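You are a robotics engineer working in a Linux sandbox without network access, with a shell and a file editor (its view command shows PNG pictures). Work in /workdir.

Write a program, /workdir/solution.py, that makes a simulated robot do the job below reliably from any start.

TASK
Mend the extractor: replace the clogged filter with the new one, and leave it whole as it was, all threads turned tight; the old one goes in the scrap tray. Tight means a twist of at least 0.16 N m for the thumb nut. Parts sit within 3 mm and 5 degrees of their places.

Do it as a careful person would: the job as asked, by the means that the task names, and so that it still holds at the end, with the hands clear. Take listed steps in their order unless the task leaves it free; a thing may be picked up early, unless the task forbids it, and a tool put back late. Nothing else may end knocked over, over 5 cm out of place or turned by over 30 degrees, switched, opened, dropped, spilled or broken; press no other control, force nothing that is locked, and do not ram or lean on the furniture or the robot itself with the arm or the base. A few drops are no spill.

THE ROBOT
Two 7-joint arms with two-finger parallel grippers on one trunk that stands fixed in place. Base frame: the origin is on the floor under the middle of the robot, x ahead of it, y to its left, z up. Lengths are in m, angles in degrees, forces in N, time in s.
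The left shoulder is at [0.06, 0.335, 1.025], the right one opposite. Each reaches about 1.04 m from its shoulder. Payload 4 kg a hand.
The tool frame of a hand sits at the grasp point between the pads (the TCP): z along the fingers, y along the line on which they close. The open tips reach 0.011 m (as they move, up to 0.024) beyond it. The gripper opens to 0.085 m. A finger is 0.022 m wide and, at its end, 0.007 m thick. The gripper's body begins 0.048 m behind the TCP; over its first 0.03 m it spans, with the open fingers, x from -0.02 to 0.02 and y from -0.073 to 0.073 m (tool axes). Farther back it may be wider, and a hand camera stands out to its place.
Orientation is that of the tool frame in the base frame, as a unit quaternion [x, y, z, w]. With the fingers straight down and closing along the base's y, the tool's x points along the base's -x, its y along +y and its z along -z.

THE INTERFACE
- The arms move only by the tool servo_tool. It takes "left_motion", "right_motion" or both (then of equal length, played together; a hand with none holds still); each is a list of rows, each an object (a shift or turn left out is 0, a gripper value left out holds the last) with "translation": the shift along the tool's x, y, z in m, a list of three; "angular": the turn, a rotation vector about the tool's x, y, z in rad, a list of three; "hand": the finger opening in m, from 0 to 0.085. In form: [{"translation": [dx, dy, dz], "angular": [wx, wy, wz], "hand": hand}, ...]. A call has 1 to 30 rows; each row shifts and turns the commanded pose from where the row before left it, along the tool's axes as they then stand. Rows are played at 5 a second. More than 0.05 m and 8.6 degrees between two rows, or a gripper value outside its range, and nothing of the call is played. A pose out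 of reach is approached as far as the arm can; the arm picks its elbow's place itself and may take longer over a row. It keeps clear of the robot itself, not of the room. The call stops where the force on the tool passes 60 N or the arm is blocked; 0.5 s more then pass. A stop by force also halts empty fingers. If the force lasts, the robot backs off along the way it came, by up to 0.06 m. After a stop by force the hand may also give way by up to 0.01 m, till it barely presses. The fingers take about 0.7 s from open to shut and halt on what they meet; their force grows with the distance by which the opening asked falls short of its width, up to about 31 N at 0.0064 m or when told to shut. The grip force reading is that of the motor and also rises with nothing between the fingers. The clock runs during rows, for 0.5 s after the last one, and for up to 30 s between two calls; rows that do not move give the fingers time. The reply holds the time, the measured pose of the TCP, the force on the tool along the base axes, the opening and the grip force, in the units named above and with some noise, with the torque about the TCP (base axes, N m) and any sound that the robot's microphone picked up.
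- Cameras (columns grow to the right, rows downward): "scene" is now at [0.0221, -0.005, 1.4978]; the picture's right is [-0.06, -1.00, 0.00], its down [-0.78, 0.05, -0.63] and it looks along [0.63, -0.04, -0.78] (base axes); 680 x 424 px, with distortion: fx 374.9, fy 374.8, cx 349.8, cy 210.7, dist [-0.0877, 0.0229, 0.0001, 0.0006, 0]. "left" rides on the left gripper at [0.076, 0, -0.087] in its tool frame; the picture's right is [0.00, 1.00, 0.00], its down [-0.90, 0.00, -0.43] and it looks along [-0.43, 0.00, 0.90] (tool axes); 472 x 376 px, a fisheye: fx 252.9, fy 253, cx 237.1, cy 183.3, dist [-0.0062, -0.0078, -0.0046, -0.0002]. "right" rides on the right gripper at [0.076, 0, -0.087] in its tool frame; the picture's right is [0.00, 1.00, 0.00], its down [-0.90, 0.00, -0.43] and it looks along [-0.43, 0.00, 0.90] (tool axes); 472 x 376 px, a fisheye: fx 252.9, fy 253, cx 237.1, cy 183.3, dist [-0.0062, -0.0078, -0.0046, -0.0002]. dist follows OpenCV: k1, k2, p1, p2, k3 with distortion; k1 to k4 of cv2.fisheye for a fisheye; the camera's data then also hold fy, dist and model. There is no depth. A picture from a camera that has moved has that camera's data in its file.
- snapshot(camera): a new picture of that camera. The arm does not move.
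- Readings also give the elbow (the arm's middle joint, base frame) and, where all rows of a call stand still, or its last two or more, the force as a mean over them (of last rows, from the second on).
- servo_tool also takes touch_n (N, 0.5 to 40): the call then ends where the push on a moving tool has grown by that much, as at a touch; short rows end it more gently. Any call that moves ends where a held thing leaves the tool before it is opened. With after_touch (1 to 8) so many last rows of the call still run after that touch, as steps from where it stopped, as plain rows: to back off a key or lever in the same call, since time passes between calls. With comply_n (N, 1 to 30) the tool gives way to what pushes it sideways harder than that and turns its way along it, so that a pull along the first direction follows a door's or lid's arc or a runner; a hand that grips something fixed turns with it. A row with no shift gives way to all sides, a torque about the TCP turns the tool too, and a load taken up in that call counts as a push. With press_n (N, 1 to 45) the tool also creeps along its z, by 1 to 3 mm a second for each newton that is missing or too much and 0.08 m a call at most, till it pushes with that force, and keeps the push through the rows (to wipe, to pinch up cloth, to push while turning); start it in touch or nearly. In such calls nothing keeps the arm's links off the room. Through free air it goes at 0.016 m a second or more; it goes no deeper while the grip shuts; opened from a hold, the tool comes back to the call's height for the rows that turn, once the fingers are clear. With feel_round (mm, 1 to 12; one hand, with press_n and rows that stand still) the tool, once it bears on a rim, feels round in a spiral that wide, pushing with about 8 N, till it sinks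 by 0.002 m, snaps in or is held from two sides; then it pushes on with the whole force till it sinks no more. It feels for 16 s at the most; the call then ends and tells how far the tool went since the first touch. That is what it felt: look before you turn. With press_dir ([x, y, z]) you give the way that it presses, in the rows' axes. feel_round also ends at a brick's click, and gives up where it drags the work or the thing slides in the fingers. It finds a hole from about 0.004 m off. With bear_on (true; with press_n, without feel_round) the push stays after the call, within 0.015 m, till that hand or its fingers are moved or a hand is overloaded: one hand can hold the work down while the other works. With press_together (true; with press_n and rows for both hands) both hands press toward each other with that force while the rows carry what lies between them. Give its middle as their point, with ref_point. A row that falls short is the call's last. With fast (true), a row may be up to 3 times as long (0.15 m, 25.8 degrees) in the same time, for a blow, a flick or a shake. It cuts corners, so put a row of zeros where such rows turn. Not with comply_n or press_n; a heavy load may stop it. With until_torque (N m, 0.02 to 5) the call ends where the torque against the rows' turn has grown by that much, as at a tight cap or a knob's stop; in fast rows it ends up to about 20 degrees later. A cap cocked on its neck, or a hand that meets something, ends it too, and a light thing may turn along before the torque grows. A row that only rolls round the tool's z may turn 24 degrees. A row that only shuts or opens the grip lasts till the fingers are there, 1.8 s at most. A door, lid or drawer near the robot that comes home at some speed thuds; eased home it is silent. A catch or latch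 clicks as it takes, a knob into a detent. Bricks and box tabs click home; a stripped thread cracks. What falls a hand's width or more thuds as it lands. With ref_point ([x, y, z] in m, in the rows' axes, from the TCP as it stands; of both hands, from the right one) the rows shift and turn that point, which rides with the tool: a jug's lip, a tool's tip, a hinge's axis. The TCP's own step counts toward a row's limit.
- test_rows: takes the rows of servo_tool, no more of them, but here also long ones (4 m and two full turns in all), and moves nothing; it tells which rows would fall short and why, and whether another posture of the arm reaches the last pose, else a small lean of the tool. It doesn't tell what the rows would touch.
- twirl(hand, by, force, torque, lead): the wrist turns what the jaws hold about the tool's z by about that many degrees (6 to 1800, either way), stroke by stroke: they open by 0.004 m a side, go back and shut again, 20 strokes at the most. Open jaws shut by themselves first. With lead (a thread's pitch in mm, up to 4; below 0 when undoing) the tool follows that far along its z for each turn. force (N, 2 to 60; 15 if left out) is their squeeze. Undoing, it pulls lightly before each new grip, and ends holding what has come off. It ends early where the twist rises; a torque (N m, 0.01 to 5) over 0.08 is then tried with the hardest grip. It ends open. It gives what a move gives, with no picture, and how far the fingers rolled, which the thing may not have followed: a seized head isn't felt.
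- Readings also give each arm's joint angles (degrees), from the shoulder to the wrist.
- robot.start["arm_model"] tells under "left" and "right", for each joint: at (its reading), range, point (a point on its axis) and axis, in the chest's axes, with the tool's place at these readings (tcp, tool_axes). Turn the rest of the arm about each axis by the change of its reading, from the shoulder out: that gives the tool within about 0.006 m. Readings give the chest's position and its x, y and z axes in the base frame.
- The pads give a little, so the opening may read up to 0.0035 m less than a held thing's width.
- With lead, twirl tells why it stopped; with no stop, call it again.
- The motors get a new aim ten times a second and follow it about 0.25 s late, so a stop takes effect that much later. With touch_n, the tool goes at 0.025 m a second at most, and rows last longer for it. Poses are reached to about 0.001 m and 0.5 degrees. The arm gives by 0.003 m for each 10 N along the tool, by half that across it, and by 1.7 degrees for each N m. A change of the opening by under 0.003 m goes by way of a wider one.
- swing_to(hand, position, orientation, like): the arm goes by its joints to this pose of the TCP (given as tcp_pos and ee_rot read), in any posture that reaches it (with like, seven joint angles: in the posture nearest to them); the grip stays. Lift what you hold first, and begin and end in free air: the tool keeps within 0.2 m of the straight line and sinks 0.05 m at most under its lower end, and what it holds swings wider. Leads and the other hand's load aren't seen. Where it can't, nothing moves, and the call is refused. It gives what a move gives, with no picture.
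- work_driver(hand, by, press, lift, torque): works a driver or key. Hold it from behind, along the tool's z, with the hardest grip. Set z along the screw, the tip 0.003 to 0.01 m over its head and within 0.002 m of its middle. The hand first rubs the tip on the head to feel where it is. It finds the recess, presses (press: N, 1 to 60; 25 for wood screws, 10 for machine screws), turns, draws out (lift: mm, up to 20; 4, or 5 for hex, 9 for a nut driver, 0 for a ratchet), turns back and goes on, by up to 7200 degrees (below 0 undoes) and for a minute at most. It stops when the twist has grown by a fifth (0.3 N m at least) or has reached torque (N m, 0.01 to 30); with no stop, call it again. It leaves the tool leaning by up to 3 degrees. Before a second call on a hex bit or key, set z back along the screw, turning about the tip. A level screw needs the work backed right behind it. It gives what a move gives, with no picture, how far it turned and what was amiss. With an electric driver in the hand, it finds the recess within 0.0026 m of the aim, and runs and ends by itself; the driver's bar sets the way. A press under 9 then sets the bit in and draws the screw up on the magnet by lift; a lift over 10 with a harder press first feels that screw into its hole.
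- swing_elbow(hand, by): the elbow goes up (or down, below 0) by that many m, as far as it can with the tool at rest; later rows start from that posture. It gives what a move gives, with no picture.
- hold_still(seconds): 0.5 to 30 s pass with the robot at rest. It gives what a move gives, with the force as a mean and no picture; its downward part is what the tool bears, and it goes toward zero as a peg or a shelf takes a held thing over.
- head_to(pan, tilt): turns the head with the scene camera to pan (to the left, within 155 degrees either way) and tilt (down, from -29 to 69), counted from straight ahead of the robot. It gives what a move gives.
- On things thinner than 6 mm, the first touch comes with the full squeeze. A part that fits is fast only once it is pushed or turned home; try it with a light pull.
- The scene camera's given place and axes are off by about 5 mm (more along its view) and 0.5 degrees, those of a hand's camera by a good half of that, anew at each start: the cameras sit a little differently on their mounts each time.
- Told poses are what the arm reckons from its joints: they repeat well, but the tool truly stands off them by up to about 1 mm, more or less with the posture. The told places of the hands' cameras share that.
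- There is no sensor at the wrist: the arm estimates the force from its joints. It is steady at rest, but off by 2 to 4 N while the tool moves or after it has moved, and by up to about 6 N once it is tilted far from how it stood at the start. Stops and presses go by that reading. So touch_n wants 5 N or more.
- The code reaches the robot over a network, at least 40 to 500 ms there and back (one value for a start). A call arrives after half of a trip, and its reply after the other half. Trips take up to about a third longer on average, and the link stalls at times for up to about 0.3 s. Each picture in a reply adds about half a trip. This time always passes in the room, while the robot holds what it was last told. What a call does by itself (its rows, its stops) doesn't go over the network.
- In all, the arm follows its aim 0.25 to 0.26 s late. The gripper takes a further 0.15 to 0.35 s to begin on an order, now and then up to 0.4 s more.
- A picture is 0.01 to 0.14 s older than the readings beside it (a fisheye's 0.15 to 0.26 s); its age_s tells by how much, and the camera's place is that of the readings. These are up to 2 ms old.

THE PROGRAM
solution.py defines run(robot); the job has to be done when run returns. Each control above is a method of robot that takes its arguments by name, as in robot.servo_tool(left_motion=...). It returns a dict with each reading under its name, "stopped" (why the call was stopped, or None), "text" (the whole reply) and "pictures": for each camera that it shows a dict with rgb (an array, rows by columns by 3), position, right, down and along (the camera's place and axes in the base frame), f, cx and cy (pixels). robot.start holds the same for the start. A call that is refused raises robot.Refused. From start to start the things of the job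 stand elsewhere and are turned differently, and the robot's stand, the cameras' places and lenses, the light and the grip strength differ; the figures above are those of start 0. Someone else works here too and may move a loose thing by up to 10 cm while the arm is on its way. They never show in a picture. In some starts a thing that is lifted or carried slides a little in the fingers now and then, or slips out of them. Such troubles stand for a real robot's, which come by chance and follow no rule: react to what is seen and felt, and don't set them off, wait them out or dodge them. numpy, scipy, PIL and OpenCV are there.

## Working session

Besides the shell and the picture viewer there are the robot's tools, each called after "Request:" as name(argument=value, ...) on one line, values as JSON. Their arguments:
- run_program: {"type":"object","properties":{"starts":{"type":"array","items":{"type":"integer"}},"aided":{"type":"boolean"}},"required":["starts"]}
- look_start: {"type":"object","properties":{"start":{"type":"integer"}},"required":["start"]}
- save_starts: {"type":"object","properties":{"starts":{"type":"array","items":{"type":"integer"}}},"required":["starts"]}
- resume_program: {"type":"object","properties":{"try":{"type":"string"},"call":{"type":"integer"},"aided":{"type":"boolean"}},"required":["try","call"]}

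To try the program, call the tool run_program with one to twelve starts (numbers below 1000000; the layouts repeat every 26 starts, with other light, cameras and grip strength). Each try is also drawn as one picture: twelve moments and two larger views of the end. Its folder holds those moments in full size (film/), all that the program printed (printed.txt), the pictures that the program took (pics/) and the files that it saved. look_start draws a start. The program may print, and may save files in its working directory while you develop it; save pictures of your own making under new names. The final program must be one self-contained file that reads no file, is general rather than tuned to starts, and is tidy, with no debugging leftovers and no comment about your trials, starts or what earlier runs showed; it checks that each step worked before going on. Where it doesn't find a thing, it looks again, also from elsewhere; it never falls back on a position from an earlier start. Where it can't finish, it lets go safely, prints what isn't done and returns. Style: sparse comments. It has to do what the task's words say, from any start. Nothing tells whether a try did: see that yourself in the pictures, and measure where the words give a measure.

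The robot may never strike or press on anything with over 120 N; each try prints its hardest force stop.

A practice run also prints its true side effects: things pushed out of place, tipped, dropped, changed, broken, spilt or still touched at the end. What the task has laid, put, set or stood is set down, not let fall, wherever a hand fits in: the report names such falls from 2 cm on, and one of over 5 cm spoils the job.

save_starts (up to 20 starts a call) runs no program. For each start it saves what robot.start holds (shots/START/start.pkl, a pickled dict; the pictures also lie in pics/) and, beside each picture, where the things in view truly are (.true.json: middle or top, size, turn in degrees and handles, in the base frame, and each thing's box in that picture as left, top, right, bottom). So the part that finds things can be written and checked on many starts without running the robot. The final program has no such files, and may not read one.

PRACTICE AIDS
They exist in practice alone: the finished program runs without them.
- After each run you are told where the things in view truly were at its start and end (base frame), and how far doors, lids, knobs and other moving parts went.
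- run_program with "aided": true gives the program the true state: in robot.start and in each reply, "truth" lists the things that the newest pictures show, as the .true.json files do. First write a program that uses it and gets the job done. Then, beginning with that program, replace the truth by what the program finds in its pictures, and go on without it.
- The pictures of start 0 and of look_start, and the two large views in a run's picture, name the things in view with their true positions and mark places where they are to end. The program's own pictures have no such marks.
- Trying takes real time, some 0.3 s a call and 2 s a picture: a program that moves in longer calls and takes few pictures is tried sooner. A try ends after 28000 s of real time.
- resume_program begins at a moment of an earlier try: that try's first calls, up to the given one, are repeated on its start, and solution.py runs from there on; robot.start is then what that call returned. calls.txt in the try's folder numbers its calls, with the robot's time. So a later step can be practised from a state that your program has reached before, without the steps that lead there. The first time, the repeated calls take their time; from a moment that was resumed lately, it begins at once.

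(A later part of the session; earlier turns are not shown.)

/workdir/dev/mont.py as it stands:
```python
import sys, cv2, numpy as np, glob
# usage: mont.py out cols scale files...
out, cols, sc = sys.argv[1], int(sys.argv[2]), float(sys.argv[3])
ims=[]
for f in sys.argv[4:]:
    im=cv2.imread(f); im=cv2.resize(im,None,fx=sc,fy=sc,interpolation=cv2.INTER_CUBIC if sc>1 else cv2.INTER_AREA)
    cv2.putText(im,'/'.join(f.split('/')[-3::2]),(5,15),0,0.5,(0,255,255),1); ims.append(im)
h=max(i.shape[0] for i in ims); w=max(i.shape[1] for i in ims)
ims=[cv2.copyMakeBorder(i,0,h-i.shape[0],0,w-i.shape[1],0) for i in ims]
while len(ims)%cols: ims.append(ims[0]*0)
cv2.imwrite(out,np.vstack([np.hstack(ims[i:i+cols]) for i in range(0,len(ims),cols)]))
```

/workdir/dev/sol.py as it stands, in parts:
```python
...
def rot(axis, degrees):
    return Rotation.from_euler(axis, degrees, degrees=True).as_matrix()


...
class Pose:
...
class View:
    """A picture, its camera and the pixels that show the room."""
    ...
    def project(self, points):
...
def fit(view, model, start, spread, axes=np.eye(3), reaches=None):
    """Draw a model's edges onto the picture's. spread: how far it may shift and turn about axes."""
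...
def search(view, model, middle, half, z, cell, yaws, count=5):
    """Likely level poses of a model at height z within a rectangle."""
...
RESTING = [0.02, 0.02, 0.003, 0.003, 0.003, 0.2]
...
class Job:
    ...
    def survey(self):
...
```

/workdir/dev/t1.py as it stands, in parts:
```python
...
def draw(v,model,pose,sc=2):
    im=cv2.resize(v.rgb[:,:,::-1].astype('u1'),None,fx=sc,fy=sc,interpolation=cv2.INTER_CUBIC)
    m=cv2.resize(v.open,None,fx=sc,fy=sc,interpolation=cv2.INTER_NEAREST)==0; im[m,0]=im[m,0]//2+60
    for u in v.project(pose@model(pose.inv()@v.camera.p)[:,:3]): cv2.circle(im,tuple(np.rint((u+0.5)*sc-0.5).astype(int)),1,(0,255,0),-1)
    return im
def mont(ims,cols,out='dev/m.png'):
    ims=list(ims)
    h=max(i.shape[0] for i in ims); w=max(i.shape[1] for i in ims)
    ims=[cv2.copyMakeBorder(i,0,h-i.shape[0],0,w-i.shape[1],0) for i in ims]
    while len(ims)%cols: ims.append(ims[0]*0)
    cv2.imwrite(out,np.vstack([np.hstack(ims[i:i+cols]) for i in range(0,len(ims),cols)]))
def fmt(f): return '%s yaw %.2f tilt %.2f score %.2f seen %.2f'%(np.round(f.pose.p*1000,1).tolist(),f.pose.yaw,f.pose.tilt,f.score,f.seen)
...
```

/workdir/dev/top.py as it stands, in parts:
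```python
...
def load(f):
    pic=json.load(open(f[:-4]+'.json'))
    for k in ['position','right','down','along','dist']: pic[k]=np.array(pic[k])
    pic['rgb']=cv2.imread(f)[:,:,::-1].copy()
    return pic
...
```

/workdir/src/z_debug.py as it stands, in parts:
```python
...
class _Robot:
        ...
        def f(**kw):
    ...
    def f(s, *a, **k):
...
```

```bash
cd /workdir; grep -v '  servo\|  hold_' runs/011_start0/log.txt | sed -n '62,120p' | cut -c1-200; grep -o "'left hand out of reach.*" runs/011_start0/log.txt | head -2 | cut -c1-600
```

```text
 541.8 #211   sight clogged filter None [] others ['0.76', '0.60'] 29 
 549.1 #214   sight clogged filter None [] others ['0.77', '0.59'] 29 
 556.5 #217   sight clogged filter None [] others ['0.77', '0.60'] 29 
 556.5 #217 !! locate Setback('the clogged filter is not to be seen')
 556.5 #217 recover
 556.5 #217 locate left extractor
 564.1 #220   sight extractor [650.6, 33.2, 817.8] y80.8 t0.0 ['0.78/0.38'] others ['0.71', '0.62'] 6 
 564.1 #220 locate left clogged filter
 567.4 #223   sight clogged filter None [] others ['0.76', '0.64'] 29 
 575.0 #226   sight clogged filter None [] others ['0.70', '0.67'] 27 
 586.1 #229   sight clogged filter [701.1, -15.4, 739.1] y86.4 t12.6 ['0.67/0.47'] others ['0.76', '0.67'] 29 ERR [55.1, -50.4, -64.9] true yaw -99.0 tilt 0
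 593.6 #232   sight clogged filter [701.7, -15.4, 739.0] y86.3 t12.6 ['0.67/0.47'] others ['0.76', '0.74'] 8 ERR [55.7, -50.4, -65.0] true yaw -99.0 tilt 0
 593.6 #232 pick left clogged filter
 597.7 #235   sight clogged filter [701.4, -14.8, 739.0] y86.5 t12.6 ['0.68/0.48'] others ['0.78', '0.74'] 8 ERR [55.4, -49.8, -65.0] true yaw -99.0 tilt 0
 603.3 #239 !! pick Setback('the left hand does not get where it should')
 603.3 #239 recover
 604.9 #240 locate left extractor
 607.6 #243   sight extractor [650.0, 33.8, 819.0] y80.9 t0.0 ['0.75/0.39'] others ['0.71', '0.70'] 6 
 607.6 #243 locate left clogged filter
 610.8 #246   sight clogged filter [702.0, -14.4, 739.9] y86.5 t12.5 ['0.64/0.51'] others ['0.74', '0.62'] 29 ERR [56.0, -49.4, -64.1] true yaw -99.0 tilt 0
 618.5 #249   sight clogged filter None [] others ['0.75', '0.74'] 29 
 626.5 #252   sight clogged filter None [] others ['0.69', '0.69'] 27 
 637.6 #255   sight clogged filter [702.5, -16.0, 739.1] y86.6 t12.5 ['0.68/0.47'] others ['0.74', '0.72'] 8 ERR [56.5, -51.0, -64.9] true yaw -99.0 tilt 0
 641.0 #258   sight clogged filter [702.1, -16.3, 739.0] y86.5 t12.5 ['0.68/0.47'] others ['0.76', '0.73'] 8 ERR [56.1, -51.3, -65.0] true yaw -99.0 tilt 0
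 641.0 #258 pick left clogged filter
 644.9 #261   sight clogged filter [702.7, -15.9, 738.8] y86.7 t12.5 ['0.69/0.47'] others ['0.77', '0.72'] 8 ERR [56.7, -50.9, -65.2] true yaw -99.0 tilt 0
 650.5 #265 !! pick Setback('the left hand does not get where it should')
 650.5 #265 recover
 652.0 #266 locate left extractor
 655.0 #269   sight extractor [645.0, 33.1, 816.3] y80.7 t0.0 ['0.97/0.43'] others ['0.73', '0.72'] 6 
 655.0 #269 locate left clogged filter
 658.3 #272   sight clogged filter [645.1, 33.0, 802.1] y80.7 t0.0 [] others [] 2 ERR [-0.9, -2.0, -1.9] true yaw -99.0 tilt 0
 658.3 #272 pick left clogged filter
 661.9 #275   sight clogged filter [645.1, 33.4, 802.0] y80.7 t0.0 [] others [] 2 ERR [-0.9, -1.6, -2.0] true yaw -99.0 tilt 0
 666.9 #279 !! pick Setback('the left hand does not get where it should')
 666.9 #279 recover
 668.4 #280 locate left extractor
 671.1 #283   sight extractor [644.9, 33.4, 816.3] y80.6 t0.0 ['0.97/0.48'] others ['0.63', '0.55'] 6 ERR [-1.1, -0.6, -1.7] true yaw -99.0 tilt 0
 671.1 #283 locate left clogged filter
 674.4 #286   sight clogged filter [645.3, 33.1, 801.8] y80.6 t0.0 [] others [] 2 ERR [-0.7, -1.9, -2.2] true yaw -99.0 tilt 0
 674.4 #286 pick left clogged filter
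 677.8 #289   sight clogged filter [645.3, 33.3, 802.3] y80.8 t0.0 [] others [] 2 ERR [-0.7, -1.7, -1.7] true yaw -99.0 tilt 0
 682.8 #293 !! pick Setback('the left hand does not get where it should')
 682.8 #293 recover
 684.3 #294 locate left extractor
 687.2 #297   sight extractor [645.1, 33.5, 816.6] y80.7 t0.0 ['0.97/0.50'] others ['0.63', '0.62'] 6 ERR [-0.9, -0.5, -1.4] true yaw -99.0 tilt 0
 687.2 #297 locate left clogged filter
 690.4 #300   sight clogged filter [645.1, 33.3, 802.0] y80.6 t0.0 [] others [] 2 ERR [-0.9, -1.7, -2.0] true yaw -99.0 tilt 0
 690.4 #300 pick left clogged filter
 693.9 #303   sight clogged filter [645.2, 33.3, 801.8] y80.6 t0.0 [] others [] 2 ERR [-0.8, -1.7, -2.2] true yaw -99.0 tilt 0
 698.9 #307 !! pick Setback('the left hand does not get where it should')
 698.9 #307 recover
 700.2 #308 locate left extractor
 703.1 #311   sight extractor [645.1, 33.5, 816.3] y80.7 t0.0 ['0.96/0.52'] others ['0.67', '0.65'] 6 ERR [-0.9, -0.5, -1.7] true yaw -99.0 tilt 0
 703.1 #311 locate left clogged filter
 706.3 #314   sight clogged filter [645.3, 33.4, 802.1] y80.7 t0.0 [] others [] 2 ERR [-0.7, -1.6, -1.9] true yaw -99.0 tilt 0
 706.3 #314 pick left clogged filter
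 709.7 #317   sight clogged filter [645.3, 33.3, 802.3] y80.6 t0.0 [] others [] 2 ERR [-0.7, -1.7, -1.7] true yaw -99.0 tilt 0
 714.8 #321 !! pick Setback('the left hand does not get where it should')
'left hand out of reach, approached as far as the arm can', 'row 5 (row 5: joint 7 at its end (1 is at the shoulder); short by 0.002 m and 4.0 degrees)'), ("left joints allow a turn about the tool's z of", [350.0, 0.0])]
'left hand out of reach, approached as far as the arm can', 'row 4 (row 4: joint 6, 7 at its end (1 is at the shoulder); short by 0.0 m and 4.0 degrees)'), ("left joints allow a turn about the tool's z of", [350.0, 0.0]), ('stops so far', '1, the hardest at 78 N')]
```

```bash
cd /workdir; cat > dev/t7.py <<'E'
import sys,pickle,json; sys.path[:0]=['dev']
import sol
from sol import *
class Fake:
    Refused=RuntimeError
for i in (11,14,16,17,22,24,3):
    r=Fake(); r.start=pickle.load(open(f'shots/{i}/start.pkl','rb')); j=Job(r)
    v=View(r.start['pictures']['scene'])
    j.overview=lambda pan=0: v
    try: j.survey(); print(i,'ok')
    except Setback as e:
        print(i,'guard',j.guard.pose is not None,'new',j.new.pose is not None,'tray',j.tray.pose is not None)
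        if j.guard.pose is not None:
            for part in (j.new,j.tray):
                if part.pose is None:
                    st=search(v,part.edges,j.guard.pose.p,(0.3,0.55),j.table+part.height,0.003,range(0,180,4))
                    fs=[fit(v,part.edges,s,RESTING) for s in st]
                    print('  ',part.name,[(np.round(f.pose.p[:2],3).tolist(),round(f.score,2),bool(part.looks(v,f.pose))) for f in fs])
E
python dev/t7.py; python dev/mont.py /tmp/m.png 3 0.62 $(for i in 11 14 16 17 22 24; do ls shots/$i/pics/*scene.png; done)
```

```text
11 guard True new True tray False
   scrap tray [([0.664, 0.248], 0.36, True), ([0.661, 0.266], 0.36, True), ([0.641, 0.25], 0.31, True), ([0.64, 0.25], 0.31, True), ([0.663, 0.266], 0.38, True)]
14 guard True new True tray False
   scrap tray [([0.683, 0.143], 0.44, True), ([0.667, 0.159], 0.33, True), ([0.628, 0.145], 0.33, True), ([0.655, 0.144], 0.35, True), ([0.693, 0.143], 0.31, True)]
16 guard True new True tray False
   scrap tray [([0.637, 0.281], 0.53, True), ([0.635, 0.296], 0.34, True), ([0.651, 0.296], 0.44, True), ([0.665, 0.281], 0.25, True), ([0.637, 0.275], 0.55, True)]
17 guard True new True tray False
   scrap tray [([0.705, 0.226], 0.21, True), ([0.723, 0.214], 0.19, True), ([0.73, 0.137], 0.2, True), ([0.704, 0.125], 0.15, False), ([0.711, 0.197], 0.15, False)]
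22 guard True new True tray False
   scrap tray [([0.79, 0.286], 0.37, True), ([0.803, 0.269], 0.38, True), ([0.79, 0.287], 0.36, True), ([0.76, 0.276], 0.33, True), ([0.827, 0.281], 0.27, True)]
24 guard True new True tray False
   scrap tray [([0.618, 0.202], 0.44, True), ([0.603, 0.222], 0.39, True), ([0.621, 0.221], 0.45, True), ([0.591, 0.223], 0.39, True), ([0.629, 0.201], 0.28, True)]
3 ok
```

View /tmp/m.png

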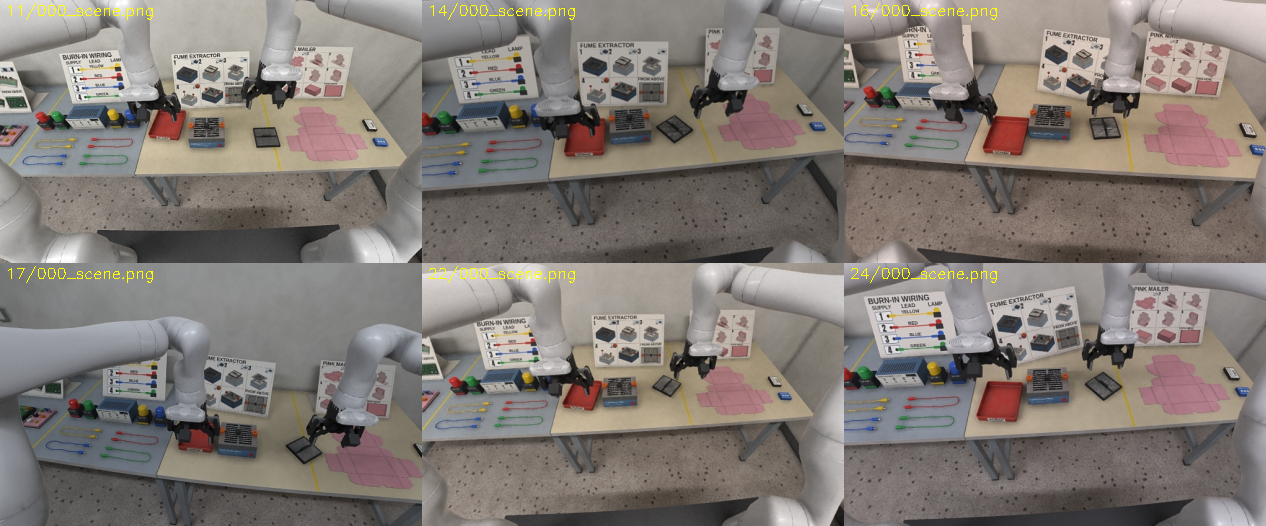

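```bash
cd /workdir; ls runs/011_start0/pics | tr '\n' ' '; cat dev/mont.py; cat dev/t1.py | head -50
```

```text
000_left.json 000_left.png 000_right.json 000_right.png 000_scene.json 000_scene.png 005_scene.json 005_scene.png 009_left.json 009_left.png 013_left.json 013_left.png 025_right.json 025_right.png 029_right.json 029_right.png 034_left.json 034_left.png 038_left.json 038_left.png 047_left.json 047_left.png 063_left.json 063_left.png 077_left.json 077_left.png 087_left.json 087_left.png 094_left.json 094_left.png 097_left.json 097_left.png 105_left.json 105_left.png 116_left.json 116_left.png 120_right.json 120_right.png 125_right.json 125_right.png 131_right.json 131_right.png 147_right.json 147_right.png 161_right.json 161_right.png 174_right.json 174_right.png 183_right.json 183_right.png 188_right.json 188_right.png 198_right.json 198_right.png 202_right.json 202_right.png 206_right.json 206_right.png 217_right.json 217_right.png 221_right.json 221_right.png 231_right.json 231_right.png 235_left.json 235_left.png 238_left.json 238_left.png 242_scene.json 242_scene.png 245_left.json 245_left.png 248_left.json 248_left.png 251_left.json 251_left.png 255_left.json 255_left.png 258_left.json 258_left.png 261_left.json 261_left.png 264_scene.json 264_scene.png 267_left.json 267_left.png 270_left.json 270_left.png 273_left.json 273_left.png 282_left.json 282_left.png 285_left.json 285_left.png 288_left.json 288_left.png 291_scene.json 291_scene.png 294_left.json 294_left.png 297_left.json 297_left.png 300_left.json 300_left.png 308_left.json 308_left.png 311_left.json 311_left.png 315_left.json 315_left.png 323_left.json 323_left.png 326_left.json 326_left.png 329_left.json 329_left.png 337_left.json 337_left.png 340_left.json 340_left.png 343_left.json 343_left.png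 352_left.json 352_left.png 355_left.json 355_left.png 358_left.json 358_left.png 366_left.json 366_left.png 369_left.json 369_left.png 372_left.json 372_left.png import sys, cv2, numpy as np, glob
# usage: mont.py out cols scale files...
out, cols, sc = sys.argv[1], int(sys.argv[2]), float(sys.argv[3])
ims=[]
for f in sys.argv[4:]:
    im=cv2.imread(f); im=cv2.resize(im,None,fx=sc,fy=sc,interpolation=cv2.INTER_CUBIC if sc>1 else cv2.INTER_AREA)
    cv2.putText(im,'/'.join(f.split('/')[-3::2]),(5,15),0,0.5,(0,255,255),1); ims.append(im)
h=max(i.shape[0] for i in ims); w=max(i.shape[1] for i in ims)
ims=[cv2.copyMakeBorder(i,0,h-i.shape[0],0,w-i.shape[1],0) for i in ims]
while len(ims)%cols: ims.append(ims[0]*0)
cv2.imwrite(out,np.vstack([np.hstack(ims[i:i+cols]) for i in range(0,len(ims),cols)]))
import sys, json, time, glob; sys.path[:0]=['src','dev']
from a_vision import *
from top import load
def V(f,gap=None):
    v=View(load(f))
    if gap is not None: v=v.without_fingers(gap)
    return v
def draw(v,model,pose,sc=2):
    im=cv2.resize(v.rgb[:,:,::-1].astype('u1'),None,fx=sc,fy=sc,interpolation=cv2.INTER_CUBIC)
    m=cv2.resize(v.open,None,fx=sc,fy=sc,interpolation=cv2.INTER_NEAREST)==0; im[m,0]=im[m,0]//2+60
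    for u in v.project(pose@model(pose.inv()@v.camera.p)[:,:3]): cv2.circle(im,tuple(np.rint((u+0.5)*sc-0.5).astype(int)),1,(0,255,0),-1)
    return im
def mont(ims,cols,out='dev/m.png'):
    ims=list(ims)
    h=max(i.shape[0] for i in ims); w=max(i.shape[1] for i in ims)
    ims=[cv2.copyMakeBorder(i,0,h-i.shape[0],0,w-i.shape[1],0) for i in ims]
    while len(ims)%cols: ims.append(ims[0]*0)
    cv2.imwrite(out,np.vstack([np.hstack(ims[i:i+cols]) for i in range(0,len(ims),cols)]))
def fmt(f): return '%s yaw %.2f tilt %.2f score %.2f seen %.2f'%(np.round(f.pose.p*1000,1).tolist(),f.pose.yaw,f.pose.tilt,f.score,f.seen)
FREE=[.02,.02,.005,.01,.01,.2]
if __name__=='__main__':
    R='runs/%03d_start0/pics/%s.png'
    C=[(3,'013_right',.085,guard_edges,.822),(3,'016_right',.085,guard_edges,.822),(3,'021_right',.085,guard_edges,.822),(7,'148_right',.045,guard_edges,.822),(7,'152_right',.045,guard_edges,.822),(4,'014_right',.045,guard_edges,.822),(7,'170_right',.045,guard_edges,.744),
    (7,'175_right',.085,housing_edges,.818),(7,'179_right',.085,housing_edges,.818),(8,'216_right',.085,housing_edges,.818),(8,'203_left',.008,housing_edges,.818),
    (3,'003_right',.085,filter_edges,.752),(3,'008_right',.085,filter_edges,.752),(8,'212_left',.03,filter_edges,.756),(8,'212_left',.03,tray_edges,.77)]
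    ims=[]
    for r,n,g,m,z in C:
        v=V(R%(r,n),g); t=time.time()
        mid=v.ground([237,190],z)
        fs=[fit(v,m,p,FREE) for p in search(v,m,mid,(.12,.12),z,.002,range(0,180,3))]
        f=max(fs,key=lambda f:f.score*f.seen**.3)
        print(r,n,m.__name__,fmt(f),[round(x.score,2) for x in fs],'%.1fs'%(time.time()-t))
        ims.append(draw(v,m,f.pose))
    mont(ims[:4]+ims[5:7],2); mont(ims[7:12]+ims[13:14],2,'dev/m2.png')
```

```bash
cd /workdir; cat > dev/t8.py <<'E'
import sys,pickle,json,glob; sys.path[:0]=['dev']
from sol import *
from t1 import draw,mont,fmt
ims=[]
for i in (16,24,0,5,7,9):
    s=pickle.load(open(f'shots/{i}/start.pkl','rb')); v=View(s['pictures']['scene'])
    T=json.load(open(glob.glob(f'shots/{i}/pics/*scene*.true.json')[0]))
    T=T if isinstance(T,list) else T.get('things',T)
    t=[t for t in T if t['name']=='scrap tray'][0]; print(i,t)
    p=Pose(np.add(t['centre'],[0,0,.015]),rot('z',t['yaw']+90))
    f=fit(v,tray_edges,p,RESTING,reaches=(5,3,2,1.5,1.5)); print(fmt(f))
    im=draw(v,tray_edges,f.pose,4); c=(v.project(f.pose.p)*4).astype(int)
    ims.append(im[c[1]-170:c[1]+190,c[0]-210:c[0]+210])
mont(ims,3)
E
python dev/t8.py; P=runs/011_start0/pics; python dev/mont.py /tmp/m.png 3 0.9 $P/{235,238,245,248,311,315}_left.png
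```

```text
16 {'name': 'scrap tray', 'centre': [0.635, 0.276, 0.755], 'size': [0.16, 0.19, 0.03], 'yaw': -91.0, 'tilt': 0, 'foot_top_z': [0.74, 0.77], 'box': [223, 186, 299, 251]}
[648.2, 283.7, 769.2] yaw 0.65 tilt 0.03 score 0.60 seen 1.00
24 {'name': 'scrap tray', 'centre': [0.603, 0.192, 0.755], 'size': [0.16, 0.19, 0.03], 'yaw': -97.0, 'tilt': 0, 'foot_top_z': [0.74, 0.77], 'box': [213, 190, 289, 257]}
[611.2, 177.8, 770.8] yaw -7.47 tilt 0.02 score 0.32 seen 1.00
0 {'name': 'scrap tray', 'centre': [0.607, 0.272, 0.755], 'size': [0.16, 0.19, 0.03], 'yaw': -86.0, 'tilt': 0, 'foot_top_z': [0.74, 0.77], 'box': [184, 189, 256, 261]}
[601.9, 280.4, 768.8] yaw 4.50 tilt 0.04 score 0.77 seen 1.00
5 {'name': 'scrap tray', 'centre': [0.605, 0.22, 0.755], 'size': [0.16, 0.19, 0.03], 'yaw': -93.0, 'tilt': 0, 'foot_top_z': [0.74, 0.77], 'box': [194, 195, 274, 263]}
[606.5, 209.2, 769.2] yaw -9.53 tilt 0.02 score 0.19 seen 1.00Traceback (most recent call last):
  File "/workdir/dev/t8.py", line 9, in <module>
    t=[t for t in T if t['name']=='scrap tray'][0]; print(i,t)
      ~~~~~~~~~~~~~~~~~~~~~~~~~~~~~~~~~~~~~~~~~^^^
IndexError: list index out of range
```

View /workdir/dev/m.png

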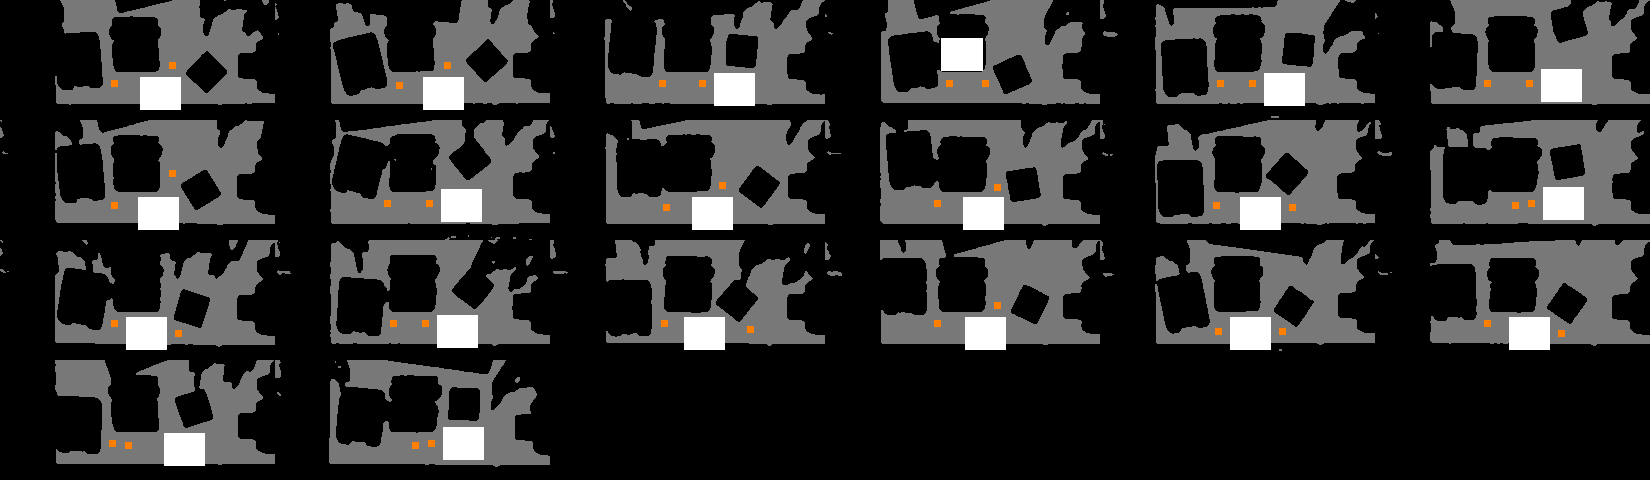

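View /tmp/m.png

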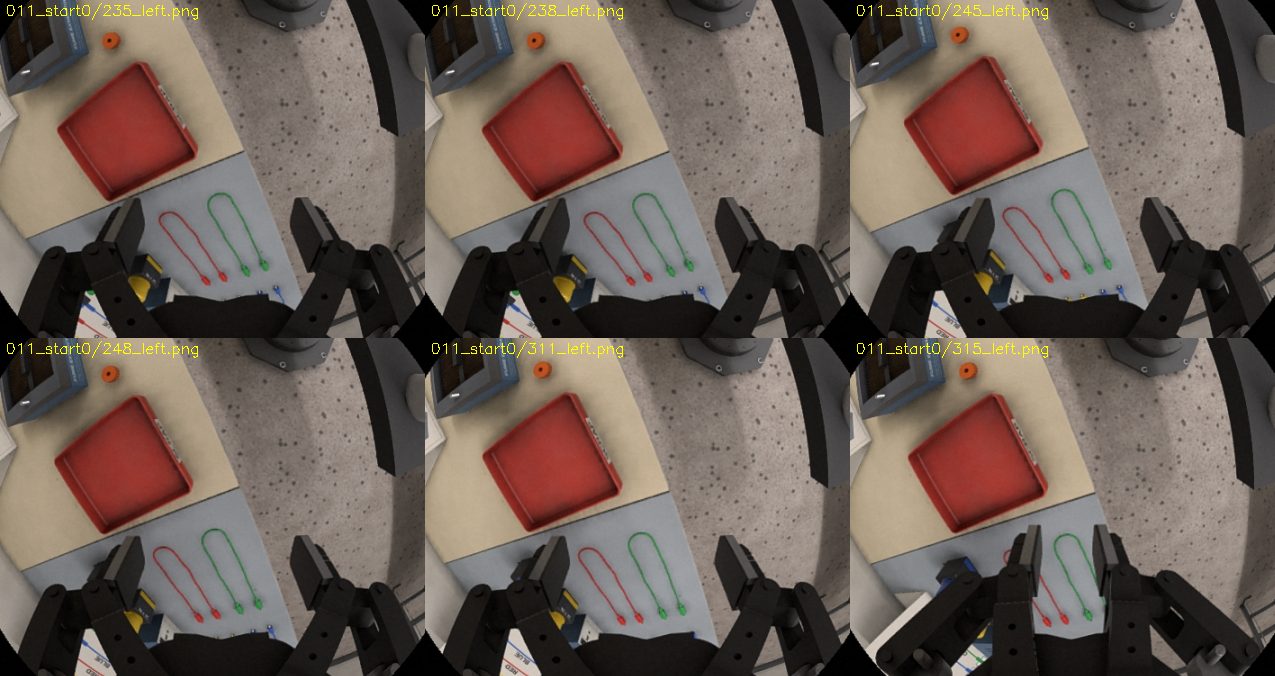

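```bash
cd /workdir; sed -i 's/(16,24,0,5,7,9)/(16,24,0,5,4,6)/' dev/t8.py; python dev/t8.py | grep -v name
```

```text
[648.2, 283.7, 769.2] yaw 0.65 tilt 0.03 score 0.60 seen 1.00
[611.2, 177.8, 770.8] yaw -7.47 tilt 0.02 score 0.32 seen 1.00
[601.9, 280.4, 768.8] yaw 4.50 tilt 0.04 score 0.77 seen 1.00
[606.5, 209.2, 769.2] yaw -9.53 tilt 0.02 score 0.19 seen 1.00
[624.4, 150.2, 770.3] yaw 2.92 tilt 0.02 score 0.83 seen 1.00
[677.5, 216.1, 767.3] yaw 5.63 tilt 0.02 score 0.76 seen 1.00
```

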